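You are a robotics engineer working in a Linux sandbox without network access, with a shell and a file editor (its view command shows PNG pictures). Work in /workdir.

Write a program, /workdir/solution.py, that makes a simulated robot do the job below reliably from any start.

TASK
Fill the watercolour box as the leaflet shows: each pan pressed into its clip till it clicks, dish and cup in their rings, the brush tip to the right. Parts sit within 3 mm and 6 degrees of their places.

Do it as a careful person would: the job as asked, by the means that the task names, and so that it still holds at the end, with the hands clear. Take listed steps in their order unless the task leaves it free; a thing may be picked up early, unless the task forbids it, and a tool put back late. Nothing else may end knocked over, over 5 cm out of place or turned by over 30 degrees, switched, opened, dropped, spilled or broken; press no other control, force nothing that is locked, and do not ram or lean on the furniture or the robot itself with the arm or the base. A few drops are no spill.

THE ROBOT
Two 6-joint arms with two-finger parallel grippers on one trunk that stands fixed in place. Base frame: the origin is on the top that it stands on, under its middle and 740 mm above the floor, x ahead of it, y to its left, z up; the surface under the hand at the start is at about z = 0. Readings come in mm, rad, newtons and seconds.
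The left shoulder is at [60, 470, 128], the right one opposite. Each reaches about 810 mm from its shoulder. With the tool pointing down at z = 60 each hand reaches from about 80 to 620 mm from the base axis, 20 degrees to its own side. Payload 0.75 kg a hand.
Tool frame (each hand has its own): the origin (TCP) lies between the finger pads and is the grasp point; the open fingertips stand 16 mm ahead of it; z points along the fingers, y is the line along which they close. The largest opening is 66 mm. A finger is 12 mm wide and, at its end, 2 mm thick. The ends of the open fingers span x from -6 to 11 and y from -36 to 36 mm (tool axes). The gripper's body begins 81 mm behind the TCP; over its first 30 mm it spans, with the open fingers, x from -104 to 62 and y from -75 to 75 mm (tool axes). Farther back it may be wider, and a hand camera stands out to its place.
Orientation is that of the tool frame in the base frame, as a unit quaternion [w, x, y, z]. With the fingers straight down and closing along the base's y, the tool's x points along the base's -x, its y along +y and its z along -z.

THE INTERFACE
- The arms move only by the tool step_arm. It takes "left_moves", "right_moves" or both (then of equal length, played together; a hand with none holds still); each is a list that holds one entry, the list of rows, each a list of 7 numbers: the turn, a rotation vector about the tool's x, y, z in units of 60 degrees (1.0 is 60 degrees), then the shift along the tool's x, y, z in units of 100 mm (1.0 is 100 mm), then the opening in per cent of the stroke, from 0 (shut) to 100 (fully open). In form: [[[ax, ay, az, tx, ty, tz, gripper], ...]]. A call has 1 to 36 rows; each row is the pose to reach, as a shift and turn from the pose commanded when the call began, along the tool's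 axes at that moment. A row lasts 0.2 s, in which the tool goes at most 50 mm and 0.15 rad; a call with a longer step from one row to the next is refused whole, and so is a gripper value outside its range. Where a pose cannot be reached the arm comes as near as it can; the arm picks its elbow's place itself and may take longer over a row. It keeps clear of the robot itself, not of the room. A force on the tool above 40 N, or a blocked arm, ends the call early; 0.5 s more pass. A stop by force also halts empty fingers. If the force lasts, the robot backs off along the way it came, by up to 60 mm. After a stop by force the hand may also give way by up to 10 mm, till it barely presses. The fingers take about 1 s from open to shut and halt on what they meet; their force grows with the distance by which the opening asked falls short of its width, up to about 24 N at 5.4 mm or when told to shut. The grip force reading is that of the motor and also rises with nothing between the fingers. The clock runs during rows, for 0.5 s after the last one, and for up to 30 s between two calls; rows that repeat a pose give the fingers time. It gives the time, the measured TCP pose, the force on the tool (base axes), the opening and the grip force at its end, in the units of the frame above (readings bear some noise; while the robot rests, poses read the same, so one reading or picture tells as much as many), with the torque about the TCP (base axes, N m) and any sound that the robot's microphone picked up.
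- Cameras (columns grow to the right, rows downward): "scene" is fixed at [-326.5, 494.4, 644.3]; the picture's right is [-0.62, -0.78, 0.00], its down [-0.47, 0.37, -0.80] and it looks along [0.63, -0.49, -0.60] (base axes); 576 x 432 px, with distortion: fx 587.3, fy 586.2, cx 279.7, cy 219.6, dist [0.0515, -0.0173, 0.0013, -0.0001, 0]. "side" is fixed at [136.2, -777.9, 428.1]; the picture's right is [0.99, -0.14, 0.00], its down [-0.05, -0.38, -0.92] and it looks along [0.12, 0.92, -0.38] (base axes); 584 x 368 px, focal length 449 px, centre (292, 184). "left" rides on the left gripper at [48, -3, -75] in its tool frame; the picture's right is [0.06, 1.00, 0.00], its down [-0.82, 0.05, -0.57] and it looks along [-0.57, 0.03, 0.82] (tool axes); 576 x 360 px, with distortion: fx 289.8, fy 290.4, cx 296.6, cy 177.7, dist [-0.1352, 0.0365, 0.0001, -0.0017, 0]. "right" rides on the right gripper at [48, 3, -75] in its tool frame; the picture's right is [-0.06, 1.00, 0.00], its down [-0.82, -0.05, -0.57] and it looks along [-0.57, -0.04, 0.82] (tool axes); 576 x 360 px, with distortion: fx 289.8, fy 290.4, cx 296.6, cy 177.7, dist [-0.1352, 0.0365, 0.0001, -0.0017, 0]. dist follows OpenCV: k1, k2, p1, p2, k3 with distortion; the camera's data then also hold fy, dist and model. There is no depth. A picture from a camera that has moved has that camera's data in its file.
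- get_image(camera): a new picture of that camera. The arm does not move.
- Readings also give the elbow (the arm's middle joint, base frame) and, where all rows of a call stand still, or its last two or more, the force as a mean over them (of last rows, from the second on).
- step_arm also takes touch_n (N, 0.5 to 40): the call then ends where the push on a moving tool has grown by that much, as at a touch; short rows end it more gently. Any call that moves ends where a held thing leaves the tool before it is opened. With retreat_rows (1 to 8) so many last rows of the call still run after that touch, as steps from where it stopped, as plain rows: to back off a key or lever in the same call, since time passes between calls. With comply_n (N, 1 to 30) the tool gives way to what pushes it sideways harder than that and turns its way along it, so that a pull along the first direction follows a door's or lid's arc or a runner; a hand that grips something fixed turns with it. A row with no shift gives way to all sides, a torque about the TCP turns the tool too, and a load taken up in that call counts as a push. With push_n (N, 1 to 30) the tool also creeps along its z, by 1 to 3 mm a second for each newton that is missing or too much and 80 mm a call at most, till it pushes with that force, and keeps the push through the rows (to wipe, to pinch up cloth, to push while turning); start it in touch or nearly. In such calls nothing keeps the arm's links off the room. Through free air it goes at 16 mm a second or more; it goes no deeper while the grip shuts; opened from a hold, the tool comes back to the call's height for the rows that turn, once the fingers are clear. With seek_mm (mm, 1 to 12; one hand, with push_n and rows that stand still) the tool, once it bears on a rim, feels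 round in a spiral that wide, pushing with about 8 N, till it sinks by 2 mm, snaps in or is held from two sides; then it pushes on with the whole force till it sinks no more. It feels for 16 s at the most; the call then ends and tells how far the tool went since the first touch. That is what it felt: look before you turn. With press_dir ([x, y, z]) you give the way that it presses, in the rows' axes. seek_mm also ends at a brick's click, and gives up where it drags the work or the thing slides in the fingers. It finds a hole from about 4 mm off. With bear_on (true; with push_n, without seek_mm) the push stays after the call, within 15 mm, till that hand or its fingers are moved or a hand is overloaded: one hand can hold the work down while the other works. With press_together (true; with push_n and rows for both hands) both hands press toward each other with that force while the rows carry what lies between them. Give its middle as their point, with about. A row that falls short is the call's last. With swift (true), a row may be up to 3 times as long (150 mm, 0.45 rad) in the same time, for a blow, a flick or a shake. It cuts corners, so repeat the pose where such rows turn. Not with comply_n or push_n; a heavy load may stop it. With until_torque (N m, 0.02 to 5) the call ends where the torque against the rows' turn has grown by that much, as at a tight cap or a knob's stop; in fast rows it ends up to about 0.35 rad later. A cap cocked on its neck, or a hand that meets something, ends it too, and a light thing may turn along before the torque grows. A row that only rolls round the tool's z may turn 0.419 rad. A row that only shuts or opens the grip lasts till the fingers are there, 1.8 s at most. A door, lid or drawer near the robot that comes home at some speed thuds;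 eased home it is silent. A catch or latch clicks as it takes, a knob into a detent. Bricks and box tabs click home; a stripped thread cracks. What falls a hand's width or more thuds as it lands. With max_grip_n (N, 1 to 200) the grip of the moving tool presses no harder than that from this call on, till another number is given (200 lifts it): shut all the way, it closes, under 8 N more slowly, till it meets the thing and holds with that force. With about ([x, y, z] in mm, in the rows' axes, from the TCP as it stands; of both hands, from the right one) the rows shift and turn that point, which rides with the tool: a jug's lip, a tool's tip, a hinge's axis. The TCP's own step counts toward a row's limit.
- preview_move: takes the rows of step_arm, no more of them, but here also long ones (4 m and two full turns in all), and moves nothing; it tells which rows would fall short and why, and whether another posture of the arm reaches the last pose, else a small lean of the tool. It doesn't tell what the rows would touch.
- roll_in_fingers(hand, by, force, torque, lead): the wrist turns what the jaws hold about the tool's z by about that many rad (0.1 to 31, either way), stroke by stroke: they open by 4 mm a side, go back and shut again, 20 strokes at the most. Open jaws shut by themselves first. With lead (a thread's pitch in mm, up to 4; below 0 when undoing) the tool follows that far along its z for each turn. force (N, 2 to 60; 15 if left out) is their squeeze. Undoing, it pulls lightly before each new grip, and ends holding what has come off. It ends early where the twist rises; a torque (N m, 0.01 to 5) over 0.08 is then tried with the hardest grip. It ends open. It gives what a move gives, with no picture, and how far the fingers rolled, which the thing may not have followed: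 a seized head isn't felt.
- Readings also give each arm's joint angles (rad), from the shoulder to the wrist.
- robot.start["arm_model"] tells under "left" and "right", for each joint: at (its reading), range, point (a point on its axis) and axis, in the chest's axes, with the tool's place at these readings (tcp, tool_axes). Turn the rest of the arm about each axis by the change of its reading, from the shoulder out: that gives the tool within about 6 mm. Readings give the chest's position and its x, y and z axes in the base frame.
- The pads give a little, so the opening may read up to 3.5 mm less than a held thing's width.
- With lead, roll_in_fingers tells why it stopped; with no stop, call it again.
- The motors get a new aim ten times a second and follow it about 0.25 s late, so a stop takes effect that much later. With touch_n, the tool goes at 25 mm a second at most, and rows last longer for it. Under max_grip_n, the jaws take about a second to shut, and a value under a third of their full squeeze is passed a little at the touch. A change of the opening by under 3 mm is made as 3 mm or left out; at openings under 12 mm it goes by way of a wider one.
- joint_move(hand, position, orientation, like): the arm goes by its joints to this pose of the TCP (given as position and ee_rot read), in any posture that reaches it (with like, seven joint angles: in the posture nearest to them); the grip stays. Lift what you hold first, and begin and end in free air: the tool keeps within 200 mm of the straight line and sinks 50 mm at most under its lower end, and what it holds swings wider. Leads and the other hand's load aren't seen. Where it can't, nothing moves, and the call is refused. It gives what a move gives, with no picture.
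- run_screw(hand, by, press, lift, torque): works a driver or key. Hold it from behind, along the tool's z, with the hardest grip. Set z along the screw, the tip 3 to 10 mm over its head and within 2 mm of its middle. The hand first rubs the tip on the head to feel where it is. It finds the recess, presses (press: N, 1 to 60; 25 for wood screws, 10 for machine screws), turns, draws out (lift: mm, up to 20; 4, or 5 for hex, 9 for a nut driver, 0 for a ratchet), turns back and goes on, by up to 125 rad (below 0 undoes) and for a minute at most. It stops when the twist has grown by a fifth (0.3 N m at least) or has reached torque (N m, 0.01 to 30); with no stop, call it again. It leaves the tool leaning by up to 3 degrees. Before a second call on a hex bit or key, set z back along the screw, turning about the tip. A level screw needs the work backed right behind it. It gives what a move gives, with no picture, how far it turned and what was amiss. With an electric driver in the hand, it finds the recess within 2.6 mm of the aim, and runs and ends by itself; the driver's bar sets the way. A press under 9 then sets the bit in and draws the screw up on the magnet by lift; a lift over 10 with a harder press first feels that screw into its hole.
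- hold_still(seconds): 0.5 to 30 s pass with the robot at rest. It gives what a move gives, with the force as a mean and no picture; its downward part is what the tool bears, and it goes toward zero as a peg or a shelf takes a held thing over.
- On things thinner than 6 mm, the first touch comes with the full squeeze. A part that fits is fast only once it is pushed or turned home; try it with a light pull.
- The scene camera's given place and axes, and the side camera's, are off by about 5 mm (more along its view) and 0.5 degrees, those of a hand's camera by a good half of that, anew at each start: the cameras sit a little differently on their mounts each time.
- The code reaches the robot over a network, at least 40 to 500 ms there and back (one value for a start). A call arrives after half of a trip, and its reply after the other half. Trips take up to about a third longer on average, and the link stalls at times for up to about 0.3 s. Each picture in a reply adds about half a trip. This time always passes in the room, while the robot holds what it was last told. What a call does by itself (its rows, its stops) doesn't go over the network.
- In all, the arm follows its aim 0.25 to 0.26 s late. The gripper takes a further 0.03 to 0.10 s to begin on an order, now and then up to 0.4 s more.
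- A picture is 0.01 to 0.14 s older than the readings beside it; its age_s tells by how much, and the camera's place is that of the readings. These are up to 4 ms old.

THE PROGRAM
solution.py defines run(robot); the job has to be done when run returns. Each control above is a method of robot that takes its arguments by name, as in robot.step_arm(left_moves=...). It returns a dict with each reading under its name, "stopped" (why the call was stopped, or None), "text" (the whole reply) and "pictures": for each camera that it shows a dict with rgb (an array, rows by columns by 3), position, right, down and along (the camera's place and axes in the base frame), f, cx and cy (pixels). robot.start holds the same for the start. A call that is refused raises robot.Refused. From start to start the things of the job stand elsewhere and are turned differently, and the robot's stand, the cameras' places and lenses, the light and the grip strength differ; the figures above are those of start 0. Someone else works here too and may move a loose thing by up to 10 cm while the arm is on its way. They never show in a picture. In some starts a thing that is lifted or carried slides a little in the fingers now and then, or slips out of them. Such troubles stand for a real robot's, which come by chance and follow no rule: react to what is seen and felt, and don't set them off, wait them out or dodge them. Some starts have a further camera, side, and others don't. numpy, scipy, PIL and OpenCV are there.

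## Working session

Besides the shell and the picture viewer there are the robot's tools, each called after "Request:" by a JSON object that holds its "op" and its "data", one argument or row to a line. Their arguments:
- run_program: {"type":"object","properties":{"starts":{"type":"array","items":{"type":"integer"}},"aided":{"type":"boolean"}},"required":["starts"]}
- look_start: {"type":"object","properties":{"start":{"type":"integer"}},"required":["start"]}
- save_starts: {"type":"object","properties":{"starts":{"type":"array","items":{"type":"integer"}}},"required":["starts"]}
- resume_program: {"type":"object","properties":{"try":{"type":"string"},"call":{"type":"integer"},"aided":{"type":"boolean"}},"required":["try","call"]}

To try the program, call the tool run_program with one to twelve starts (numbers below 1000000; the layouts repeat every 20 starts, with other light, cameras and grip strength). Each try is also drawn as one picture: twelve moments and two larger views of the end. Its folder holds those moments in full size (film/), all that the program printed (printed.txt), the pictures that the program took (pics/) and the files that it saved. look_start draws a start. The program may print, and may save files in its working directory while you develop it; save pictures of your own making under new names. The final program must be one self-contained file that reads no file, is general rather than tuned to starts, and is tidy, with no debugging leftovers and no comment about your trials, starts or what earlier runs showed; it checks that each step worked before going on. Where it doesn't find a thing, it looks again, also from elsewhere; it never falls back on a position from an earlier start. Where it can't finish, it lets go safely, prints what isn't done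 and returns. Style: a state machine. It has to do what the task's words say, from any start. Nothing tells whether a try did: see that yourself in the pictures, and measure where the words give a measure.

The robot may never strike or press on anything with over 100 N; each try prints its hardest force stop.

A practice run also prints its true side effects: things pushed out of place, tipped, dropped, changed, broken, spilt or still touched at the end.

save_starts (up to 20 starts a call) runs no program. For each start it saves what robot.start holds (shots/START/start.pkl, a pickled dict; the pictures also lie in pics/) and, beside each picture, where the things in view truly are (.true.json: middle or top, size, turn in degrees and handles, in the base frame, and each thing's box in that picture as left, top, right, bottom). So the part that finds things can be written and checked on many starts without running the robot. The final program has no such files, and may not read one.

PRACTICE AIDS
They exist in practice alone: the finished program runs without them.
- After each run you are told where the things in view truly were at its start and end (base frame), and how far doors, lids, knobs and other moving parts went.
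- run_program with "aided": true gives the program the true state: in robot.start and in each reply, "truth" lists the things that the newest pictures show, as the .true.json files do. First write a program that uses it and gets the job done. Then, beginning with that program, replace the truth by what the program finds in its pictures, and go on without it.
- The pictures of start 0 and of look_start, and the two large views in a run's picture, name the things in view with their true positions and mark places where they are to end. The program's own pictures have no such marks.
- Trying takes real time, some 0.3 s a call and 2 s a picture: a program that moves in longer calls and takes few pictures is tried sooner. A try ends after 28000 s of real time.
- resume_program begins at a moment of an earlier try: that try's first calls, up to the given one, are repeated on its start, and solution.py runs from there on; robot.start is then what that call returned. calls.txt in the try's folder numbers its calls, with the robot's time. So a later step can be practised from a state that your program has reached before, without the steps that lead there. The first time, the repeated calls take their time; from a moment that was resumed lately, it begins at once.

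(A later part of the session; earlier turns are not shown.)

```bash
cd /workdir && cat src/d_things.py
```

```text
# ---------------------------------------------------------------- the things

# A thing's frame is at its middle, with z up as it sits in the box and x along its length.
PAN_HALF = np.array([15.0, 9.5, 6.0])
PAINT = np.array([13.75, 8.27, 6.0])
CORNERS = grid((-1, 1), (-1, 1), (-1, 1))
FERRULE, BUTT = -29.7, 76.5


def pan_lines():
    axes, outline = np.eye(3), []
    for k, first, second in product(range(3), (1, -1), (1, -1)):
        faces = np.array([first * axes[(k + 1) % 3], second * axes[(k + 2) % 3]])
        out, run = faces.sum(0), axes[k] * (PAN_HALF[k] - 1.2)
        middle = np.clip(out * PAN_HALF, (-14.75, -9.27, -5.0), (14.75, 9.27, 5.9))  # rounded edges
        outline.append((faces, line(middle - run, middle + run, out, -1, 1.0)))
    paint = []
    for k, side in product((0, 1), (1, -1)):
        middle, run = (side * axes[k] + Z) * PAINT, axes[1 - k] * (PAINT[1 - k] - 1.2)
        paint.append(line(middle - run, middle + run, side * axes[k], 1, 1.0))
    return outline, join(paint)


PAN_OUTLINE, PAINT_OUTLINE = pan_lines()


def pan_edges(eye):
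    parts = [edges for faces, edges in PAN_OUTLINE if (faces @ eye > abs(faces) @ PAN_HALF).sum() == 1]
    return join(parts + [PAINT_OUTLINE] * int(unit(eye - PAINT * Z)[2] > 0.2))


def round_outline(eye, radius, half, bright):
    parts = []
    for end in (1, -1):
        ring = circle(end * half * Z, radius, bright, 90)
        outline = (ring.across @ eye > radius) != (end * eye[2] > half)
        parts.append(only(ring._replace(across=ring.across + end * Z), outline))
    off_axis = np.hypot(*eye[:2])
    for side in (1, -1) if off_axis > radius else ():
        out = turn(Z, heading(eye) + side * np.arccos(radius / off_axis))[:3, 0]
        parts.append(line(radius * out - (half - 1) * Z, radius * out + (half - 1) * Z, out, bright, 1.5))
    return parts


def dish_edges(eye):
    mouth = [circle(7.7 * Z, 21.6, 1, 70)] * int(unit(eye)[2] > 0.3)
    return join(round_outline(eye, 24.3, 7.7, -1) + mouth)


def cup_edges(eye):
    """The copper mirrors the table where it is seen at a glance, so there only the mouth counts."""
    outline, facing = join(round_outline(eye, 16.3, 16.8, 1)), unit(eye - 17 * Z)[2]
    if facing < 0.2:
        return outline
    wall = only(outline, (outline.points[:, 2] < 14) & (facing < 0.8))
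    return join([circle(16.8 * Z, 15.3, 1, 90), wall])


def brush_edges(eye):
    side = unit(np.cross(X, eye))
    near = np.cross(side, X)
    parts = [line(FERRULE * X + 4.4 * near - 2 * side, FERRULE * X + 4.4 * near + 2 * side, -X, 1, 0.4),
             line(BUTT * X - 1.5 * side, BUTT * X + 1.5 * side, X, 1, 0.4)]
    outline = ((-73, 1.8, -62, 4.2), (-61, 4.3, -54, 4.3), (-28, 4.8, 61, 4.8), (63, 4.6, 75, 2.95))
    for (a, first, b, last), s in product(outline, (1, -1)):
        parts.append(line(a * X + s * first * side, b * X + s * last * side, s * side, 1, 1.5))
    return join(parts)


def round_hull(radius, half):
    return np.concatenate([circle(z * Z, radius, 0, 16).points for z in (half, -half)])


# half: half its size; hull: points on its outside; edges: its model for the cameras;
# spins: the turns about z that leave it as it was; rests: the ways in which it can lie;
# depths: how far above its middle the fingers may end while it is put in the box, best first;
# beyond: how far past its middle they reach to set it down elsewhere.
Kind = namedtuple('Kind', 'name half hull edges spins rests depths beyond')
UPRIGHT, OVER = np.eye(4), turn(X, np.pi)
ROUND_SPINS = [turn(Z, angle) for angle in np.arange(0, 360, 15) * DEG]
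ROUND_RESTS = [UPRIGHT, OVER] + [spin @ turn(Y, np.pi / 2) for spin in ROUND_SPINS[::3]]
PAN_RESTS = [UPRIGHT, OVER] + [rest for s in (1, -1) for rest in (
    turn(X, s * np.pi / 2), turn(Z, np.pi / 2) @ turn(Y, s * np.pi / 2))]
BRUSH_HULL = grid(around(76, 9.5), (-5, 5), (-5, 5))
PAN = Kind('pan', PAN_HALF, CORNERS * PAN_HALF, pan_edges, ROUND_SPINS[::12], PAN_RESTS, (0.8,), -1.0)
DISH = Kind('dish', np.array([24.5, 24.5, 8.0]), round_hull(24.5, 8), dish_edges,
            ROUND_SPINS, ROUND_RESTS, (0.3,), 3.0)
CUP = Kind('cup', np.array([16.5, 16.5, 17.0]), round_hull(16.5, 17), cup_edges,
           ROUND_SPINS, ROUND_RESTS, (2.0, 8.0), 5.0)
BRUSH = Kind('brush', np.array([76.5, 5.0, 5.0]), BRUSH_HULL, brush_edges,
             [UPRIGHT], [UPRIGHT], (-5.0, -3.5), 2.0)

# The leaflet's order: the far row of pans from the left, the near row, dish, cup and brush.
COLOURS = {'yellow': (230, 206, 28), 'orange': (231, 119, 22), 'red': (211, 36, 30),
           'pink': (228, 126, 156), 'violet': (120, 52, 142), 'blue': (48, 71, 175),
           'teal': (29, 160, 155), 'green': (53, 140, 38), 'brown': (130, 66, 30), 'black': (42, 37, 34)}
HOMES = {name: (PAN, shift(x, y, FLOOR + 6)) for name, (x, y) in zip(COLOURS, product(ROWS, COLUMNS))}
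HOMES.update(dish=(DISH, shift(*DISH_RING, FLOOR + 8)), cup=(CUP, shift(*CUP_RING, FLOOR + 17)),
             brush=(BRUSH, shift(HOLDERS[0][0], 19.0, 27.0) @ turn(Z, np.pi / 2)))


class Thing:
    """A thing as it was seen: its pose, how good that sight was, and the colour of its paint."""

    def __init__(self, kind, T, quality=0.0, paint=None):
        self.kind, self.T, self.quality, self.paint = kind, T, quality, paint
        self.side_views = None

    @property
    def middle(self):
        return self.T[:3, 3]

    @property
    def hull(self):
        return place(self.T, self.kind.hull)

    def is_at(self, point):
        return (abs(place(inv(self.T), point)) < self.kind.half + 4).all()


# ---------------------------------------------------------------- finding the things

LYING, TILTED = spread(np.array([6, 6, 0.8]), np.array([1.5, 1.5, 12])), spread(5, 12)
Patch = namedtuple('Patch', 'look pixel length width yaw')


def patches(view):
    """The compact patches that stand out as white, as vivid or as a hole in white."""
    pale = view.rgb.min(2)
    vivid = 1 - (pale + 10) / (view.rgb.max(2) + 10)
    found = []
    for look, image, levels in (('vivid', vivid, np.arange(0.72, 0.3, -0.06)),
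                                ('white', pale, np.arange(60, 250, 10))):
        for level in levels:
            shown = ((image > level) & (view.mask == 0)).astype(np.uint8)
            contours, tree = cv2.findContours(shown, cv2.RETR_CCOMP, cv2.CHAIN_APPROX_SIMPLE)
            for index, contour in enumerate(contours):
                area, hull, hole = cv2.contourArea(contour), cv2.convexHull(contour), tree[0, index, 3] >= 0
                if area < 100 or area < 0.8 * cv2.contourArea(hull) or (hole and look == 'vivid'):
                    continue
                flat = view.on_level(hull[:, 0], 22.0)[:, :2].astype(np.float32)
                middle, size, angle = cv2.minAreaRect(flat)
                patch = Patch('hole' if hole else look, view.project((*middle, 22.0)), max(size), min(size),
                              (angle + 90 * (size[1] > size[0])) * DEG)
                if not any(other.look == patch.look and np.hypot(*(other.pixel - patch.pixel)) < 3
                           and abs(other.width / patch.width - 1) < 0.2 for other in found):
                    found.append(patch)
    return found


def resting(view, table, kind, patch, rotation, spot=(0, 0, 0), lift=0.0):
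    """The pose of a thing that lies on whatever is under it, with a spot of it on a patch."""
    T = turn(Z, patch.yaw) @ rotation
    spot, height = place(T, spot), lift - place(T, kind.hull)[:, 2].min()
    ground = table.ground(view.on_level([patch.pixel], BOARD_TOP + height + spot[2])[0] - spot)
    return shift(*(view.on_level([patch.pixel], ground + height + spot[2])[0] - spot)) @ T


def guesses(view, table, patch):
    """What a patch may be: for each kind that has its size, the poses to try."""
    def sized(shortest, longest, narrowest, widest):
        return shortest < patch.length < longest and narrowest < patch.width < widest

    def lying(kind):
        return kind, [resting(view, table, kind, patch, rest) for rest in kind.rests]

    if patch.look != 'white' and sized(19, 34, 10, 22):
        yield PAN, [resting(view, table, PAN, patch, UPRIGHT, PAINT * Z)]
    if patch.look == 'white' and sized(18, 44, 9, 34):
        yield lying(PAN)
    if patch.look == 'white' and sized(43, 70, 15, 62):
        yield lying(DISH)
    if patch.look == 'vivid' and sized(28, 68, 26, 52):
        yield lying(CUP)
    if patch.look == 'vivid' and sized(55, 125, 6, 17):
        spots = (FERRULE + patch.length / 2, BUTT - patch.length / 2)
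        yield BRUSH, [resting(view, table, BRUSH, patch, spin, x * X, lift)
                      for spin, x, lift in product(ROUND_SPINS[::12], spots, (0, 6))]


def merit(found):
    """The edges that were found, less those that are missing."""
    return found.count * (2 - 1 / max(found.score, 0.1))


def settled(T, noise):
    """The pose without a tilt that is too small to be real."""
    k = abs(T[2, :3]).argmax()
    up = T[:3, k] * np.sign(T[2, k])
    tilt = between(up, Z)
    return T if tilt > noise else pose(turn(unit(np.cross(up, Z)), tilt)[:3, :3] @ T[:3, :3], T[:3, 3])


def paint_colour(view, T):
    pixels = view.project(place(T, grid(around(9, 3), around(4, 2), [PAINT[2]])))
    pixels = pixels[view.usable(pixels)]
    facing = unit(place(inv(T), view.eye))[2] > 0.45
    return np.median(view.sample(pixels[None])[0], axis=0) if facing and len(pixels) > 15 else None


def explain(view, kind, poses):
    """The thing that fits the picture best from these poses, lying flat or else tilted; or None."""
    distance = np.linalg.norm(poses[0][:3, 3] - view.eye)
    reaches = (min(12, int(1500 / distance)), 4, 3, 2, 2)
    fits = [fit(view, kind.edges, T, turned(LYING, T), reaches) for T in poses]
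    best = max(fits, key=lambda found: merit(found) + 6 * found.T[2, 2])
    if 0.35 < best.score < 0.88:
        tilt = np.arctan(BOARD_TOP / kind.half[0] / 1.5)
        starts = [pose((turn(spin[:3, 0], tilt) @ best.T)[:3, :3], best.T[:3, 3]) for spin in ROUND_SPINS[::4]]
        tilted = max((fit(view, kind.edges, T, TILTED, (4,) + reaches[1:]) for T in starts), key=merit)
        best = tilted if tilted.score > max(0.8, best.score + 0.1) else best
    whole = len(kind.edges(place(inv(best.T), view.eye)).points)
    if best.score < 0.7 or best.count < 0.4 * whole:
        return None
    T = settled(best.T, 7 * DEG)
    thing = Thing(kind, T, merit(best) / whole / distance, paint_colour(view, T) if kind is PAN else None)
    thing.fit = best  #D
    return thing


def triangulated(thing, views):
    """A thing's pose from several views, which tell its height better than one does."""
    T, cov = thing.T, turned(spread(4, np.array([3, 3, 6])), thing.T)
    for view in views:
        found = fit(view, thing.kind.edges, T, cov, (8, 5, 3, 2, 2))
        if found.score < 0.7:
            return thing.T
        T, cov = found.T, found.cov + spread(0.3, 0.2)
    return settled(T, 2.5 * DEG)


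def find_things(view, table, kinds, expected=(), inside=False):
    """The loose things in a view. White patches in the box count only where inside is set."""
    found = []
    for thing in expected:
        shifts = grid(around(12, 1.5), around(12, 1.5), (0,), (0,), (0,), around(8, 4) * DEG)
        twists = shifts @ adjoint(pose(thing.T[:3, :3]))
        found.append(explain(view, thing.kind, [sweep([view], thing.kind.edges, thing.T, twists, 2.0)]))
    found = [thing for thing in found if thing]
    for patch in sorted(patches(view), key=lambda patch: patch.look == 'white'):
        point = view.on_level([patch.pixel], 22.0)[0]
        known = [thing for thing in found if thing.fit.score > 0.9 and thing.T[2, 2] > 0.9]
        if (table.open_to_search(point, inside or patch.look != 'white')
                and not any(thing.is_at(point) for thing in known)):
            tries = [explain(view, kind, poses) for kind, poses in guesses(view, table, patch) if kind in kinds]
            found += [thing for thing in tries if thing]
    return sifted(found)


def sifted(things):
    """Of things that were seen in the same place, the one that was seen best."""
    kept = []
    for thing in sorted(things, key=lambda thing: -thing.quality):
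        same = [other for other in kept if other.is_at(thing.middle) or thing.is_at(other.middle)
                or other.kind is thing.kind is not PAN]
        if not same:
            kept.append(thing)
    return kept


def name_colours(paints):
    """Which colour each paint is, under the light that explains them all best."""
    casts = np.exp(grid(around(0.2, 0.1), [0], around(0.2, 0.1)))
    shades = around(0.24, 0.08)
    seen = np.log(np.array(paints) + 40.0)
    best = np.inf, None, None
    for level, cast in product(np.exp(around(0.7, 0.1)), casts):
        expected = np.exp(shades)[:, None, None] * level * cast * np.array(list(COLOURS.values()))
        misses = ((seen[:, None, None] - np.log(np.minimum(expected, 255) + 40)) ** 2).sum(3)
        costs = (misses + 0.5 * shades[:, None] ** 2).min(1)
        rows, columns = linear_sum_assignment(costs)
        total = costs[rows, columns].sum() + 0.3 * (np.log(cast) ** 2).sum() + 0.02 * np.log(level) ** 2
        if total < best[0]:
            best = total, costs, zip(rows, columns)
    return {list(COLOURS)[column]: row for row, column in best[2] if best[1][row, column] < 0.25}
```

```bash
cd /workdir && cat src/c_arm.py src/e_plan.py dev/hook.py
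```

```text
# ---------------------------------------------------------------- the arms

class Trouble(Exception):
    """A step didn't work out."""


class Arm:
    """One arm: where its tip truly is, and how to get it there against friction and sag."""

    JOINTS = [0, 1, 3, 4, 5, 6]
    # How far the readings may be off: the tool's seat, joint zeros, joint flex, the arm's foot.
    DOUBT = np.r_[[0.7] * 3, [0.005] * 3, [0.025] * 6, [0.02] * 6, [3.0] * 3, [0.008] * 3]
    STIFFNESS = np.array([300.0, 300.0, 300.0, 45.0, 45.0, 45.0]) * 1000

    def __init__(self, robot, side):
        self.robot, self.side = robot, side
        start, model = robot.start, robot.start['arm_model'][side]
        chest = np.array(start['chest position'], float)
        self.zero = np.array(model['at'], float)[self.JOINTS]
        self.limits = np.array(model['range'], float)[self.JOINTS]
        self.pivots = np.array(model['point'], float)[self.JOINTS] + chest
        self.axes = unit(np.array(model['axis'], float)[self.JOINTS])
        self.flange = pose(nearest_rotation(np.array(model['tool_axes'], float).T), model['tcp'] + chest)
        self.shoulder = self.pivots[0]
        self.errors = np.zeros(len(self.DOUBT))
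        # For each joint: where it comes to rest off its command, by an offset, sag and friction.
        self.slack = np.c_[np.zeros(6), [0, 15, 10, 0, 0, 0], [5.5, 13, 10, 3.5, 4, 6]] / 1000
        self.slack_cov = np.array([np.diag([2e-3, 1e-2, 3e-3]) ** 2] * 6)
        self.q = self.home = np.array(start[side + '_joint angles'], float)[self.JOINTS]
        self.opening, self.clicked, self.knows_mount = FULL_OPENING, False, False
        self.take(start)
        self.command, self.in_step = self.reading, False
        self.read_mount = inv(self.reading) @ camera_pose(start['pictures'][side])
        self.mount = inv(TIP) @ self.read_mount
        self.find_fingers(start['pictures'][side])

    # kinematics

    def chain(self, q):
        """The TCP's pose at these joint angles, and each joint's twist in the base frame."""
        R, p, pivots, axes = np.eye(3), np.zeros(3), np.zeros((6, 3)), np.zeros((6, 3))
        for j in range(6):
            pivots[j], axes[j] = R @ self.pivots[j] + p, R @ self.axes[j]
            R = R @ cv2.Rodrigues(self.axes[j] * (q[j] - self.zero[j]))[0]
            p = pivots[j] - R @ self.pivots[j]
        return pose(R, p) @ self.flange, np.r_[np.cross(pivots, axes).T, axes.T]

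    def load(self, q):
        """How hard the weight of the hand pulls on each joint, about 1 at the most."""
        T, screws = self.chain(q)
        x, y, _ = place(T, (0, 0, -80))
        return -(screws[2] + screws[3] * y - screws[4] * x) / 500

    def true_chain(self, q):
        e = self.errors
        T, screws = self.chain(q + e[6:12] + e[12:18] * self.load(q))
        foot = shift(*self.shoulder) @ twist(e[18:]) @ shift(*-self.shoulder)
        return foot @ T @ TIP @ twist(e[:6]), screws

    def error_twists(self):
        """How the tip moves with each of the errors, as twists in the base frame."""
        T, screws = self.true_chain(self.q)
        return np.c_[adjoint(T), screws, screws * self.load(self.q), adjoint(shift(*self.shoulder))]

    def solve(self, goal, q=None, chain=None):
        """The joint angles that bring the tip to a pose, or None."""
        chain = chain or self.true_chain
        if q is None:
            q = self.home.copy()
            swing = wrap(heading(goal[:3, 3] - self.shoulder) - heading(chain(q)[0][:3, 3] - self.shoulder))
            q[0] += swing * self.axes[0, 2]
            left = inv(chain(q)[0]) @ goal
            q[5] += (np.arctan2(left[1, 0] - left[0, 1], left[0, 0] + left[1, 1])
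                     * (self.axes[5] @ self.flange[:3, 2]))
        scale = np.array([1, 1, 1, 200, 200, 200])
        for _ in range(25):
            T, screws = chain(q)
            miss = untwist(inv(T) @ goal) * scale
            if abs(miss).max() < 0.01:
                return np.r_[q[:5], wrap(q[5])]
            J = adjoint(inv(T)) @ screws * scale[:, None]
            step = np.linalg.solve(J.T @ J + np.eye(6), J.T @ miss)
            q = q + step / max(1, abs(step).max() / 0.35)
        return None

    def room(self, goal):
        """How far, in rad, the arm stays from its limits and from full stretch at a pose."""
        q = self.solve(goal)
        if q is None:
            return -1.0
        return min((q - self.limits[:, 0]).min(), (self.limits[:, 1] - q).min(), q[2] - 0.3, q[4] - 0.3)

    # readings

    def take(self, reply):
        self.reply = reply
        self.clicked = self.clicked or any(word in str(reply.get('heard')) for word in ('snap', 'click'))
        self.width = float(reply[self.side + '_gripper_width'])
        self.force = np.array(reply.get(self.side + '_mean force', reply[self.side + '_force']), float)
        self.q = np.array(reply[self.side + '_joint angles'], float)[self.JOINTS]
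        self.read(pose(from_quaternion(reply[self.side + '_ee_rot']), reply[self.side + '_position']))

    def read(self, reading):
        self.reading = reading
        q = self.solve(reading, self.q, self.chain)
        self.q = self.q if q is None else q

    @property
    def tip(self):
        return self.true_chain(self.q)[0]

    def view_of(self, picture):
        view = View(picture, self.tip @ self.mount)
        view.mask = view.covering([place(self.tip, body) for body in gripper_shadow(self.width)], 2)
        return view

    def look(self):
        picture = self.robot.get_image(camera=self.side)['pictures'][self.side]
        self.picture = picture  #D
        self.read(camera_pose(picture) @ inv(self.read_mount))
        if not self.knows_mount and self.width > FULL_OPENING - 2:
            self.find_fingers(picture)
        return self.view_of(picture)

    def find_fingers(self, picture):
        """Finds how the camera sits on the hand from the outline of the open fingers."""
        view, edges = View(picture, inv(TIP) @ self.read_mount), finger_edges(self.width)
        shifts = grid(around(7, 1), around(7, 1), around(7, 2), [0], [0], [0])
        start = sweep([view], lambda eye: edges, np.eye(4), shifts)
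        found = fit(view, lambda eye: edges, np.eye(4), spread(3, 0.3), start=start)
        if found.score > 0.88:
            self.mount, self.knows_mount = inv(found.T) @ view.T, True

    # moving

    def resume(self):
        """Makes the pose that the robot counts its rows from a known one again."""
        angles = np.insert(self.q, 2, 0.0)
        goal = self.chain(self.commanded(self.q, np.zeros(6)))[0]
        self.take(self.robot.joint_move(hand=self.side, position=goal[:3, 3].tolist(),
                                        orientation=to_quaternion(goal), like=angles.tolist()))
        self.command, self.in_step = goal, not self.reply['stopped']

    def terms(self, q, way):
        return np.c_[np.ones(6), self.load(q), -way]

    def commanded(self, q, way):
        """The command under which joints that move that way come to rest at q."""
        return q - (self.slack * self.terms(q, way)).sum(1)

    def learn_slack(self, aimed, way, moved):
        for j, terms in enumerate(self.terms(aimed, way)):
            miss = self.q[j] - aimed[j]
            if abs(moved[j]) > 0.015 and abs(way[j]) == 1 and abs(miss) < 0.04:
                cov = self.slack_cov[j] + np.eye(3) * 4e-4 ** 2
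                gain = cov @ terms / (terms @ cov @ terms + 3e-3 ** 2)
                self.slack[j] += gain * miss
                self.slack_cov[j] = cov - np.outer(gain, terms @ cov)

    def play(self, commands):
        """Sends TCP poses as rows, in as many calls as they need."""
        poses, last = [], self.command
        for T in commands:
            step = untwist(inv(last) @ T)
            count = int(max(np.linalg.norm(step[:3]) / 46, np.linalg.norm(step[3:]) / 0.145)) + 1
            poses += [last @ twist(step * k / count) for k in range(1, count + 1)]
            last = T
        while poses:
            count = min(36, len(poses)) if len(poses) < 20 else min(20, len(poses) - 2)
            batch, poses = poses[:count], poses[count:]
            steps = [untwist(inv(self.command) @ T) for T in batch]
            rows = [[*(x[3:] / (60 * DEG)), *(x[:3] / 100), 100 * self.opening / FULL_OPENING] for x in steps]
            self.take(self.robot.step_arm(**{self.side + '_moves': [np.array(rows).tolist()]}))
            self.command = batch[-1]
            if self.reply['stopped']:
                self.command, self.in_step = self.reading, False
                raise Trouble(f'the {self.side} arm was stopped: {self.reply["stopped"]}')

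    def path(self, goals, pace):
        """Joint angles and their ways along straight lines of the tip, about pace mm apart."""
        steps, q = [], self.q
        for goal in goals:
            first, last = q, self.solve(goal)
            if last is None or (last < self.limits[:, 0]).any() or (last > self.limits[:, 1]).any():
                return None
            origin = self.true_chain(first)[0]
            length = np.linalg.norm(goal[:3, 3] - origin[:3, 3])
            swing = max(np.linalg.norm(untwist(inv(origin) @ goal)[3:]), abs(last - first)[3:].max())
            count = int(max(length, swing * 280) / pace) + 1
            for share in np.arange(1, count + 1) / count:
                rough = first + (last - first) * share
                T = self.true_chain(rough)[0]
                T[:3, 3] = origin[:3, 3] + (goal[:3, 3] - origin[:3, 3]) * share
                exact = self.solve(T, rough)
                exact = rough if exact is None or abs(exact - rough).max() > 1 else exact
                steps.append((exact, np.clip((exact - q) * count / 0.002, -1, 1)))
                q = exact
        return steps, last - first

    def move(self, *goals, pace=34.0, hold=0):
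        path = self.path(goals, pace)
        if path is None:
            raise Trouble(f'a pose is out of the {self.side} arm\'s reach')
        steps, moved = path
        commands = [self.chain(self.commanded(q, way))[0] for q, way in steps]
        self.play(commands + commands[-1:] * hold)
        self.learn_slack(*steps[-1], moved)

    def reach(self, goal, tolerance, pace=8.0, moves=3):
        """Moves to a pose, and corrects the miss that friction leaves."""
        for _ in range(moves):
            self.move(goal, pace=pace)
            miss = self.miss(goal)
            note('   reach', miss)  #D
            if np.hypot(*miss[:2]) < tolerance and abs(miss[2]) < 1.3 * tolerance:
                return
        if np.linalg.norm(miss) > 5:
            raise Trouble(f'the {self.side} arm fell short')

    def press(self, point, force, rows=4):
        """Pushes on a point that the hand touches, by winding up each soft joint for its share."""
        torque = self.true_chain(self.q)[1].T @ np.r_[force, np.cross(point, force)]
        way = np.clip(torque / self.STIFFNESS / 0.003, -1, 1)
        shares = np.minimum(np.arange(1, rows + 3) / rows, 1)
        self.play([self.chain(self.commanded(self.q, way) + torque / self.STIFFNESS * k)[0] for k in shares])

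    def miss(self, goal):
        return goal[:3, 3] - self.tip[:3, 3]

    def grip(self, opening):
        self.opening = opening
        self.play([self.command])

    def aimed(self, point, yaw, lean, distance):
        """The pose from which the camera has a point in the free upper half of its picture."""
        spot = self.mount[:3, 3] + distance * np.array([-np.sin(20 * DEG), 0, np.cos(20 * DEG)])
        return downward(point, yaw, lean) @ shift(*-spot)


class Calibration:
    """A Kalman filter for the errors of both arms and for the place of the box."""

    def __init__(self, arms):
        self.arms = arms
        self.box = shift(250, -40, 0)
        self.cov = np.diag(np.r_[Arm.DOUBT, Arm.DOUBT, 100, 100, 0.3] ** 2)
        self.level = np.eye(6)[:, [0, 1, 5]]

    def columns(self, arm):
        return np.arange(len(Arm.DOUBT)) + len(Arm.DOUBT) * self.arms.index(arm)

    def loosen(self, mm, degrees):
        self.cov[-3:, -3:] += np.diag([mm, mm, degrees * DEG]) ** 2

    def expect(self, arm, box):
        """How the box's seen pose depends on the unknowns, and how far off it may be."""
        H = np.zeros((6, len(self.cov)))
        H[:, self.columns(arm)] = -adjoint(inv(box)) @ arm.error_twists()
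        H[:, -3:] = self.level
        to_box = adjoint(inv(box) @ arm.tip)
        return H, H @ self.cov @ H.T + to_box @ spread(0.5, 0.15) @ to_box.T

    def measure(self, arm, view, box, start):
        S = self.expect(arm, box)[1]
        outline = fit(view, rim_edges, box, S, (14, 10, 6, 4), start=start)
        return fit(view, box_edges, box, S, (4, 3, 2, 2), start=outline.T)

    def track(self, arm, view):
        """The box in a view, searched for around its expected place."""
        values, vectors = np.linalg.eigh(self.expect(arm, self.box)[1])
        random = np.random.default_rng(0).normal(size=(1500, 6)) * np.sqrt(values) @ vectors.T
        starts = self.box, sweep([view], box_edges, self.box, random, 2.5)
        return max((self.measure(arm, view, self.box, T) for T in starts), key=lambda f: f.count)

    def search(self, arm, view):
        """The box anywhere in a view; its expected place is moved there if it is found."""
        tries = [(T, self.measure(arm, view, T, T)) for T in box_guesses(view, self.box[:3, 3])]
        guess, found = max(tries, key=lambda item: item[1].count)
        if self.sure(found):
            self.box = guess
        return guess, found

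    @staticmethod
    def sure(found):
        return found.score > 0.42 and found.count > 130

    def update(self, arm, found):
        H, S = self.expect(arm, self.box)
        seen = untwist(inv(self.box) @ found.T)
        gain = self.cov @ H.T @ np.linalg.inv(S)
        change = gain @ seen
        self.cov = self.cov - gain @ (S - found.cov) @ gain.T
        self.cov += np.diag(np.r_[Arm.DOUBT, Arm.DOUBT, 20, 20, 0.03] ** 2) * (seen[3:] @ seen[3:]) / 4
        for each in self.arms:
            each.errors = each.errors + change[self.columns(each)]
        self.box = self.box @ twist(self.level @ change[-3:])


# ---------------------------------------------------------------- the table

def hand_points(opening):
    """Points on the outside of the hand, in the tip's frame, and the room that each needs."""
    points = [(x, side * y, -back, 0.6 + 0.05 * back)
              for back in (0, 4, 9, 16, 25, 36, 50, 70) for side in (1, -1)
              for x in (-5 - 0.35 * back, 0, 5 + 0.2 * back)
              for y in (opening / 2 + 0.05 * back, opening / 2 + 2 + 0.43 * back)]
    return np.r_[points, grid(np.linspace(-107, 59, 9), around(75, 25), [-97], [7]),
                 grid((-107, -24, 59), (-75, 0, 75), [-135], [7]), grid([62], around(24, 12), [-79], [7]),
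                 grid((-55, 55), (-55, 55), (-180, -240), [7])]


def distances(points, solids):
    """From each point to the nearest of the boxes, given as pose and half size; below 0 inside."""
    frames, halves = (np.array(each, float) for each in zip(*solids))
    outside = abs((points - frames[:, None, :3, 3]) @ frames[:, :3, :3]) - halves[:, None]
    return (np.linalg.norm(np.maximum(outside, 0), axis=2) + np.minimum(outside.max(2), 0)).min(0)


def raised(T, height):
    """The tip's pose drawn back upward, in the plane between the fingers."""
    up = unit(Z - T[2, 1] * T[:3, 1])
    return shift(*up * height) @ T


def at_least(T, z):
    return shift(0, 0, max(0.0, z - T[2, 3])) @ T


class Table:
    """What is known to stand on the table."""

    def __init__(self, calibration):
        self.calibration = calibration
        self.board = self.leaflet = None
        self.loose, self.seated, self.views = [], {}, []
        self.robot_parts = [(shift(0, 0, 0), (48, 48, 45)), (shift(0, 0, 0), (28, 28, 800))]
        for arm in calibration.arms:
            self.robot_parts += [(shift(*arm.shoulder[:2], 0), half) for half in ((90, 90, 20), (55, 55, 150))]

    @property
    def box(self):
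        return self.calibration.box

    def seated_hulls(self, box):
        return [place(box @ HOMES[name][1], thing.kind.hull) for name, thing in self.seated.items()]

    def find_board_and_leaflet(self):
        """The board lies under the box, and the leaflet stands behind the board."""
        def locate(model, T, reach):
            for xs, ys, yaws in 2 * [(around(reach, 3), [0], around(10, 1)), ([0], around(120, 4), [0])] + [
                    (around(4, 1), around(4, 2), around(1, 0.25))]:
                T = sweep(self.views, model, T, grid(xs, ys, [0], [0], [0], np.multiply(yaws, DEG)), 2.0)
                reach = 12
            return T

        self.board = locate(board_edges, shift(*self.box[:2, 3], 0), 60)
        self.leaflet = locate(leaflet_edges, self.board @ shift(BOARD_HALF[0] + 70, 0, 0), 54)

    def in_box(self, point):
        return (abs(place(inv(self.box), point)[:2]) < BOX_HALF).all()

    def on_board(self, points, inset=0.0):
        return (abs(place(inv(self.board), points)[..., :2]) < BOARD_HALF - inset).all()

    def ground(self, point):
        """The height of what carries a thing at that point."""
        if self.in_box(point):
            x, y, _ = place(inv(self.box), point)
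            return RAIL if x > ROWS[1] - 20 and y > COLUMNS[-1] - 16 else FLOOR
        return BOARD_TOP if self.on_board(point) else 0.0

    def open_to_search(self, point, inside):
        x, y, _ = place(inv(self.leaflet), point)
        taken = any(np.hypot(*(place(self.box, HOMES[name][1][:3, 3]) - point)[:2]) < 7 for name in self.seated)
        return (not taken and (inside or not self.in_box(point)) and (x < 0 or abs(y) > LEAFLET_HALF[0])
                and -60 < point[0] < 620 and abs(point[1]) < 620 and distances(point, self.robot_parts) > 0)

    def floors(self):
        floors = [(shift(0, 0, -50), (2000, 2000, 50))]
        return floors if self.board is None else floors + [(self.board, (*BOARD_HALF, BOARD_TOP))]

    def obstacles(self, but=None):
        solids = self.robot_parts + [(self.box, (*BOX_HALF, RIM))]
        solids += [(self.box @ shift(x, y, 22), (8, 3, 7)) for x, y in HOLDERS]
        solids += [(thing.T, thing.kind.half) for thing in self.loose if thing is not but]
        solids += [(self.box @ HOMES[name][1], thing.kind.half) for name, thing in self.seated.items()]
        if self.leaflet is not None:
            face = self.leaflet @ turn(Y, LEAFLET_LEAN) @ shift(22, 0, LEAFLET_HALF[1])
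            solids.append((face, (27, *LEAFLET_HALF + 10)))
        return solids

    def ease(self, arm, T, opening, but):
        """How easily a hand gets to a pose: 1 at best, and below 0 where it can't."""
        points, solids = hand_points(opening), self.floors() + self.obstacles(but)
        placed, clear = place(T, points[:, :3]), []
        for slack in (1.5, 5.0):
            clear.append(all((distances(placed + slack * way, solids) > points[:, 3]).all()
                             for way in (X, -X, Y, -Y)))
            if not clear[0]:
                return -1.0
        return min(1.0 if clear[1] else 0.6, (arm.room(T) - 0.05) / 0.25)

    def route(self, arm, goal, held=None):
        """Poses that lead up, over and down to a goal: the lowest way that leaves room."""
        points = np.r_[hand_points(max(arm.width, arm.opening)), np.zeros((0, 4)) if held is None else
                       np.c_[held, np.zeros(len(held))]]
        solids, best = self.floors() + self.obstacles(), (-np.inf, None)
        for height, inward in product((50, 70, 100, 150, 220), (False, True)):
            ends = [at_least(T, height) for T in (arm.tip, goal)]
            middle = [shift(np.clip(T[0, 3], 190, 270) - T[0, 3], 0, 0) @ T for T in ends if inward]
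            poses = [ends[0], *middle, ends[1], goal]
            path = arm.path(poses[:-1], 45)
            if path is None:
                continue
            tips = [arm.true_chain(q)[0] for q, _ in path[0]]
            room = min((distances(place(T, points[:, :3]), solids) - points[:, 3]).min()
                       for T in tips if T[2, 3] > height - 1)
            if room > 12:
                return poses
            if room > best[0] + 2:
                best = room, poses
        note('   tight route', best[0])  #D
        if best[0] < -3:
            raise Trouble('no free way leads there')
        return best[1]


# ---------------------------------------------------------------- planning grips

# pick: the tip's pose at the thing; hold: the thing's pose in the tip's frame; width: how wide it
# is there; opening: how far the fingers open for it; goal: its pose in the box, or else on the board.
Plan = namedtuple('Plan', 'pick hold width opening goal into_box')
LEANS = np.array([-20, -10, -28, 0, 10, 20]) * DEG
STEEPEST = (-35 * DEG, 45 * DEG)


def openings(kind, grasp):
    """How wide a thing is in a grasp, and the openings for it, the roomier first."""
    width = 2 * abs(grasp[:3, 1]) @ kind.half
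    return [(width, min(width + gap, FULL_OPENING)) for gap in (15, 8) if width + 8 < FULL_OPENING]


def points_down(T):
    return T[2, 2] < -0.65 and abs(T[2, 1]) < 0.65


def plan_into_box(table, arm, thing, home, shunned):
    """The easiest grip in which a thing can be both picked up and put in its place, or None."""
    def easiest(poses, grasp, opening, near):
        tips = [(T, T @ grasp) for T in poses]
        rated = [(table.ease(arm, tip, opening, thing), between(tip[:3, 0], near[:3, 0]), T)
                 for T, tip in tips if points_down(tip)]
        ease, _, T = max(rated, key=lambda item: item[0] - 0.03 * item[1], default=(-1.0, 0, None))
        return ease, T

    kind, best = thing.kind, (0.0, None)
    ways = (90 * DEG,) if kind is not BRUSH else (0.0, np.pi)
    for (rank, depth), lean, way in product(enumerate(kind.depths), LEANS, ways):
        grasp = downward((0, 0, depth + 5 * abs(np.sin(lean))), way, lean)
        for narrow, (width, opening) in enumerate(openings(kind, grasp)):
            liking = 2.0 - abs(lean - LEANS[0]) - 0.25 * rank - 0.3 * narrow
            if liking + 1 <= best[0]:
                continue
            put, goal = easiest([table.box @ home @ spin for spin in kind.spins], grasp, width + 8, arm.tip)
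            if put < 0:
                continue
            picks = [thing.T @ spin for spin in kind.spins if not shunned(thing.T @ spin @ grasp)]
            pick, T = easiest(picks, grasp, opening, goal @ grasp)
            if pick >= 0 and liking + min(pick, put) > best[0]:
                plan = Plan(T @ grasp, inv(grasp), width, opening, inv(table.box) @ goal, True)
                best = liking + min(pick, put), plan
    return best[1]


def free_spots(table, near, but):
    """The places on the board with nothing around them, the nearest first."""
    spots = place(table.board, grid(around(105, 21), around(315, 21), [BOARD_TOP]))
    spots = spots[distances(spots, table.obstacles(but)) > 42]
    return spots[np.argsort(np.linalg.norm(spots - near, axis=1))]


def set_down_pose(table, arm, thing, hold, lean, opening):
    """Where on the board a held thing can be let go with the tool at that lean, or None."""
    hull = place(hold, thing.kind.hull)
    for spot in free_spots(table, thing.middle, thing)[:60:3]:
        tips = []
        for yaw in around(165, 30) * DEG:
            T = downward(spot, yaw, lean)
            T = shift(0, 0, BOARD_TOP + 0.5 - place(T, hull)[:, 2].min()) @ T
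            outline = place(T, hull)
            if table.on_board(outline, 10) and distances(outline, table.obstacles(thing)).min() > 15:
                tips.append((table.ease(arm, T, opening, thing), T))
        ease, T = max(tips, key=lambda item: item[0], default=(-1.0, None))
        if ease > 0.5:
            return T @ hold
    return None


def righting_lean(roll, inverted):
    """For a grip rolled that far off a thing's top: the lean to let go at, and the tilt then left."""
    rolled = roll - np.sign(roll) * np.pi / 2 * inverted
    lean = np.clip(rolled, *STEEPEST)
    return lean, abs(rolled - lean)


def plan_set_down(table, arm, thing, shunned):
    """A grip that sets a thing down upright in a free place, or on its side if it is upside down."""
    kind, options = thing.kind, []
    for way, roll in product(around(135, 90) + 45, np.arange(-180, 180, 5) * DEG):
        grasp = downward((0, 0, 0), way * DEG, roll) @ shift(0, 0, kind.beyond)
        lean, tilt = righting_lean(roll, thing.T[2, 2] < -0.5)
        for spin, (narrow, (width, opening)) in product(kind.spins, enumerate(openings(kind, grasp))):
            pick = thing.T @ spin @ grasp
            if tilt < 21 * DEG and points_down(pick) and not shunned(pick):
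                cost = 4 * tilt + 2 * abs(pick[2, 1]) + 0.4 * abs(pick[2, 0] + 0.1) + 0.3 * narrow - width / 100
                options.append((cost, pick, inv(grasp), width, opening, lean))
    for _, pick, hold, width, opening, lean in sorted(options, key=lambda option: option[0]):
        if table.ease(arm, pick, opening, thing) >= 0:
            goal = set_down_pose(table, arm, thing, hold, lean, opening)
            if goal is not None:
                return Plan(pick, hold, width, opening, goal, False)
    return None


# ---- development harness (not part of the final program)
import pickle as _pickle, traceback as _tb, time as _time
_LOG=[]; _DBG=[]; _STATE={}
np.set_printoptions(suppress=True,linewidth=220,precision=2)
def tw(T): return (untwist(T)*[1,1,1,57.3,57.3,57.3]).round(2)
def note(*a):
    s=f"[{len(_LOG)} t={_STATE.get('clock',0)}] "+' '.join(str(round(x,2)) if isinstance(x,float) else str(x) for x in a); _DBG.append(s)
    if _STATE.get('echo'): print(s)
class _Logged:
    def __init__(s,robot):
        s._r=robot; s.start=robot.start; s.Refused=robot.Refused; s.old=[]; s.true={}
        if RESUME:
            s.start,old=_pickle.load(open(f'/workdir/runs/{RESUME[0]}/log.pkl','rb')); s.old=old[:RESUME[1]]
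        _STATE['start']=s.start
    def track(s,name,kw,r):
        if isinstance(r,tuple): return
        for side in('left','right'):
            if name=='joint_move' and kw['hand']==side: s.true[side]=pose(from_quaternion(kw['orientation']),kw['position'])
            if name=='step_arm' and side+'_moves' in kw and side in s.true:
                x=np.array(kw[side+'_moves'][0][-1]); s.true[side]=s.true[side]@twist(np.r_[x[3:6]*100,x[:3]*60*DEG])
                if r['stopped']: s.true[side]=pose(from_quaternion(r[side+'_ee_rot']),r[side+'_position'])
    def fix(s,name,kw):
        for side in list(s.true):
            if name=='joint_move' and kw['hand']==side: del s.true[side]
            elif name=='step_arm' and side+'_moves' in kw:
                D=inv(s.true.pop(side))@_ARMS[side].command; rows=[]
                for x in np.array(kw[side+'_moves'][0]):
                    y=untwist(D@twist(np.r_[x[3:6]*100,x[:3]*60*DEG])); rows.append([float(v) for v in(*(y[3:]/(60*DEG)),*(y[:3]/100),x[6])])
                kw[side+'_moves']=[rows]; note('resumed',side,tw(D))
    def __getattr__(s,name):
        def call(**kw):
            try:
                if s.old:
                    n,kw,r=s.old.pop(0); assert n==name,('replay diverged',len(_LOG),n,name); s.track(n,kw,r)
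                    if isinstance(r,tuple): raise s._r.Refused(r[1])
                else:
                    s.fix(name,kw); r=getattr(s._r,name)(**kw)
            except s._r.Refused as e:
                _LOG.append((name,kw,('refused',str(e)))); note('REFUSED',name,e); raise
            _LOG.append((name,kw,r)); _STATE['clock']=r.get('clock',_STATE.get('clock')); 
            if 'truth' in r and r['truth']: _STATE['truth']=r['truth']
            for l in r['text'].split('\n'):
                if l and not l.startswith(('left','right','chest','clock')) and name!='get_image' and name!='preview_move': note('  text:',l[:200])
            return r
        return call
_run=run; _ARMS={}; _init=Arm.__init__
def _reg(s,robot,side): _init(s,robot,side); _ARMS[side]=s
Arm.__init__=_reg
RESUME=None
def run(robot):
    try: _run(_Logged(robot))
    except Exception:
        note(_tb.format_exc()); print(_tb.format_exc()[-900:])
    finally:
        if not _STATE.get('replay'):
            _pickle.dump((_STATE['start'],_LOG),open('log.pkl','wb')); open('dbg.txt','w').write('\n'.join(_DBG)+'\n')
```

```bash
cd /workdir && ls runs && grep -E "reach|grip |held|hover|== (grip|insert|press|release)" runs/012_start0/dbg.txt | cut -c1-150 | head -120; cat tmp/j1.py
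```

```text
002_start11
003_start11
004_start0
004_start12
004_start4
004_start5
005_start11
006_start13
007_start0
008_start0
012_start0
[58 t=116.7]    hover [ 0.48 -0.04 -0.42  0.02  0.   -0.05]
[58 t=116.7] == grip yellow
[60 t=119.9]    reach [ 3.99 -3.18  3.73]
[61 t=120.9]    reach [ 1.5  -1.57  1.89]
[62 t=121.8]    reach [-0.06 -0.05  0.43]
[63 t=123.2]    grip 29.0 [-0.53  0.54 -0.82]
[66 t=127.6]    held [ 0.14  0.08 -0.73 -0.22  1.43 -0.76] 0.9 124
[66 t=127.6] == insert yellow
[67 t=129.4]    reach [ 3.82 -3.33  3.62]
[68 t=130.2]    reach [ 0.32 -0.5   1.85]
[69 t=130.2]    held [ 0.32  0.08 -1.17  0.    0.66 -0.48] 1.0 138
[70 t=131.4]    reach [ 0.54 -0.71  0.97]
[71 t=132.2]    reach [ 1.24 -0.18 -0.13]
[72 t=133.1]    reach [ 0.71  0.58 -0.12]
[74 t=136.1] == press yellow
[75 t=137.5] == release yellow
[82 t=144.2]    hover [ 0.68 -0.05 -0.25  0.04  0.   -0.12]
[82 t=144.2] == grip orange
[84 t=147.2]    reach [-0.48  1.39  2.81]
[85 t=148.0]    reach [-0.4   1.04 -0.51]
[86 t=148.9]    reach [-0.51 -0.34  1.9 ]
[87 t=149.9]    grip 29.0 [-1.23  0.69  1.52]
[90 t=153.3]    held [ 0.13  0.05 -1.92 -0.29  1.53 -0.26] 0.77 105
[90 t=153.3] == insert orange
[91 t=155.5]    reach [-1.73  1.4   0.7 ]
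[92 t=156.6]    reach [-0.29 -0.73  0.61]
[93 t=156.6]    held [ 0.25  0.14 -2.28 -0.38  0.63 -0.23] 1.0 135
[95 t=160.1] == press orange
[96 t=161.6] == release orange
[103 t=170.0]    hover [-0.7  -0.59 -0.12 -0.03 -0.    0.08]
[103 t=170.0] == grip red
[105 t=173.0]    reach [-0.25  2.07  0.12]
[106 t=173.8]    reach [-0.36  0.43  0.14]
[107 t=175.1]    grip 29.0 [ 2.3  -2.8  -0.96]
[112 t=187.8]    held [ 0.09  0.02 -0.71 -0.18 -0.89  0.06] 0.76 90
[112 t=187.8] == insert red
[113 t=190.2]    reach [0.39 1.17 1.75]
[114 t=191.0]    reach [2.1  0.06 2.08]
[115 t=191.0]    held [-0.04  0.   -0.37  0.02  0.98  0.15] 1.0 138
[116 t=192.6]    reach [0.06 0.45 0.3 ]
[118 t=195.6] == press red
[120 t=198.5] == release red
[128 t=210.2]    hover [ 0.43  0.1  -0.64 -0.03 -0.    0.09]
[128 t=210.2] == grip pink
[130 t=212.9]    reach [ 0.72 -0.71  1.41]
[131 t=214.2]    grip 29.0 [ 0.91 -0.64  2.34]
[135 t=222.4]    held [-0.63 -0.02 -2.07  0.24  0.71  0.03] 0.96 130
[135 t=222.4] == insert pink
[136 t=224.2]    reach [-0.49  0.21 -2.13]
[137 t=225.0]    reach [-0.91 -0.33  0.66]
[138 t=225.0]    held [-0.57  0.   -2.16  0.45  0.85  0.18] 0.99 133
[139 t=226.2]    reach [ 0.17 -0.53 -1.61]
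[140 t=227.0]    reach [-0.34 -0.22 -2.11]
[141 t=227.8]    reach [-1.2   1.2  -2.66]
[143 t=231.3] == press pink
[145 t=234.3] == release pink
[152 t=241.7]    hover [-0.27 -0.15 -0.73  0.04 -0.   -0.12]
[152 t=241.7] == grip violet
[154 t=245.0]    reach [-0.32 -0.27  0.95]
[155 t=246.3]    grip 29.0 [-1.21  0.32  1.35]
[158 t=250.3]    held [ 0.88 -0.03 -1.48 -0.19 -0.5   0.21] 0.76 90
[158 t=250.3] == insert violet
[159 t=252.4]    reach [ 1.52 -0.08  0.48]
[160 t=253.3]    reach [ 0.34 -0.08 -0.05]
[161 t=253.3]    held [ 0.83  0.03 -1.34 -0.18  0.56  0.14] 1.0 139
[162 t=254.6]    reach [-0.37  0.1   0.35]
[164 t=257.7] == press violet
[166 t=260.6] == release violet
[173 t=267.7]    hover [-0.68  0.09 -0.34  0.02 -0.   -0.05]
[173 t=267.7] == grip blue
[175 t=271.6]    reach [1.05 0.01 1.25]
[176 t=272.9]    grip 29.0 [ 0.12 -0.18  2.58]
[179 t=276.1]    held [ 0.98  0.04 -1.79 -0.02  1.4  -0.25] 0.97 134
[179 t=276.1] == insert blue
[180 t=277.9]    reach [-0.24 -0.02  0.44]
[181 t=277.9]    held [ 1.13  0.06 -2.15 -0.1   1.09 -0.26] 0.99 137
[183 t=281.4] == press blue
[187 t=287.1] == release blue
[195 t=298.5]    hover [ 0.56  0.12  0.11  0.02  0.   -0.05]
[195 t=298.5] == grip teal
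[197 t=301.4]    reach [1.27 0.2  1.78]
[198 t=302.2]    reach [ 0.34  0.85 -1.83]
[199 t=303.0]    reach [ 0.4   0.17 -0.5 ]
[200 t=304.1]    grip 29.0 [-1.55  1.82  0.03]
[204 t=312.1]    held [-0.69  0.05 -0.63 -0.51  0.57  0.16] 0.96 131
[204 t=312.1] == insert teal
[205 t=313.9]    reach [ 0.16  0.37 -0.6 ]
[206 t=313.9]    held [-0.64  0.07 -0.76 -0.44  0.57  0.15] 0.99 135
[208 t=317.5] == press teal
[210 t=320.3] == release teal
[217 t=327.1]    hover [-1.    0.02 -0.31 -0.05  0.    0.13]
[217 t=327.1] == grip green
[219 t=330.2]    reach [ 1.03 -1.34  0.74]
[220 t=331.1]    reach [0.89 0.45 1.56]
[221 t=332.0]    reach [-0.63  0.76 -1.46]
[222 t=333.0]    grip 28.8 [ 2.9  -1.92 -0.44]
[225 t=336.6]    held [-1.09  0.04  2.5  -0.09  0.85 -0.17] 0.89 126
[225 t=336.6] == insert green
[226 t=338.6]    reach [ 1.03 -0.23 -0.11]
[227 t=338.6]    held [-0.92  0.01  2.09 -0.05  0.41 -0.09] 1.0 142
[228 t=339.7]    reach [0.13 0.68 0.18]
[230 t=342.8] == press green
[231 t=344.2] == release green
[239 t=358.1]    hover [-0.09 -0.95  0.2  -0.08  0.    0.21]
[239 t=358.1] == grip brown
[241 t=361.0]    reach [0.51 0.04 0.46]
[242 t=362.4]    grip 29.0 [-0.27 -1.38  1.45]
[247 t=374.6]    held [ 1.02  0.02 -0.63  0.04  1.71 -0.1 ] 0.9 127
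[247 t=374.6] == insert brown
[248 t=376.5]    reach [-1.56  0.85 -1.13]
[249 t=377.4]    reach [-0.45 -0.83  1.52]
[250 t=377.4]    held [ 1.24  0.05 -1.18  0.31  1.13 -0.02] 0.99 140
[251 t=378.5]    reach [ 0.51  1.88 -1.72]
[252 t=379.3]    reach [ 0.88  1.26 -0.53]
[253 t=380.2]    reach [0.67 0.93 0.11]
[255 t=383.2] == press brown
[256 t=384.7] == release brown
[264 t=396.3]    hover [ 0.59 -0.31  0.11 -0.04 -0.    0.1 ]
[264 t=396.3] == grip black
[266 t=399.2]    reach [ 0.57 -0.01  0.44]
exec(open('tmp/lib.py').read())
def joints(run):
    st,log=pickle.load(open(f'runs/{run}/log.pkl','rb')); r=Rb(); r.start=st
    arms={s:Arm(r,s) for s in('left','right')}; cmd={}; out=[]; qc={}
    for i,(n,kw,rep) in enumerate(log):
        if isinstance(rep,tuple) or n in('get_image','preview_move'): continue
        s=kw['hand'] if n=='joint_move' else 'left' if 'left_moves' in kw else 'right'; a=arms[s]; q0=a.q.copy(); a.take(rep)
        if n=='joint_move': cmd[s]=pose(from_quaternion(kw['orientation']),kw['position']); qc[s]=a.solve(cmd[s],a.q,a.chain); continue
        rows=np.array(kw[s+'_moves'][0]); Q=[]; q=qc[s]
        for x in rows: T=cmd[s]@twist(np.r_[x[3:6]*100,x[:3]*60*DEG]); q=a.solve(T,q,a.chain); Q.append(q)
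        out.append(dict(i=i+1,side=s,c0=qc[s],C=np.array(Q),q0=q0,q=a.q.copy(),load=a.load(a.q),z=a.tip[2,3],grip=rows[-1,6],F=a.force,J=a.true_chain(a.q)[1],tip=a.tip)); cmd[s]=T; qc[s]=q
        if rep['stopped']: cmd[s]=a.reading; qc[s]=a.q
    return out
if __name__=='__main__':
  np.set_printoptions(precision=1,formatter={'float':lambda x:f'{x:7.1f}'})
  for o in joints('012_start0'):
    if 55<o['i']<112 or 308<o['i']<323: print(o['i'],len(o['C']),'z%.0f'%o['z'],'g%.0f'%o['grip'],'dq',(o['q']-o['q0'])[:5]*1e3,'e',(o['q']-o['C'][-1])[:5]*1e3,'ld',(o['load'][1:3]*10))
```

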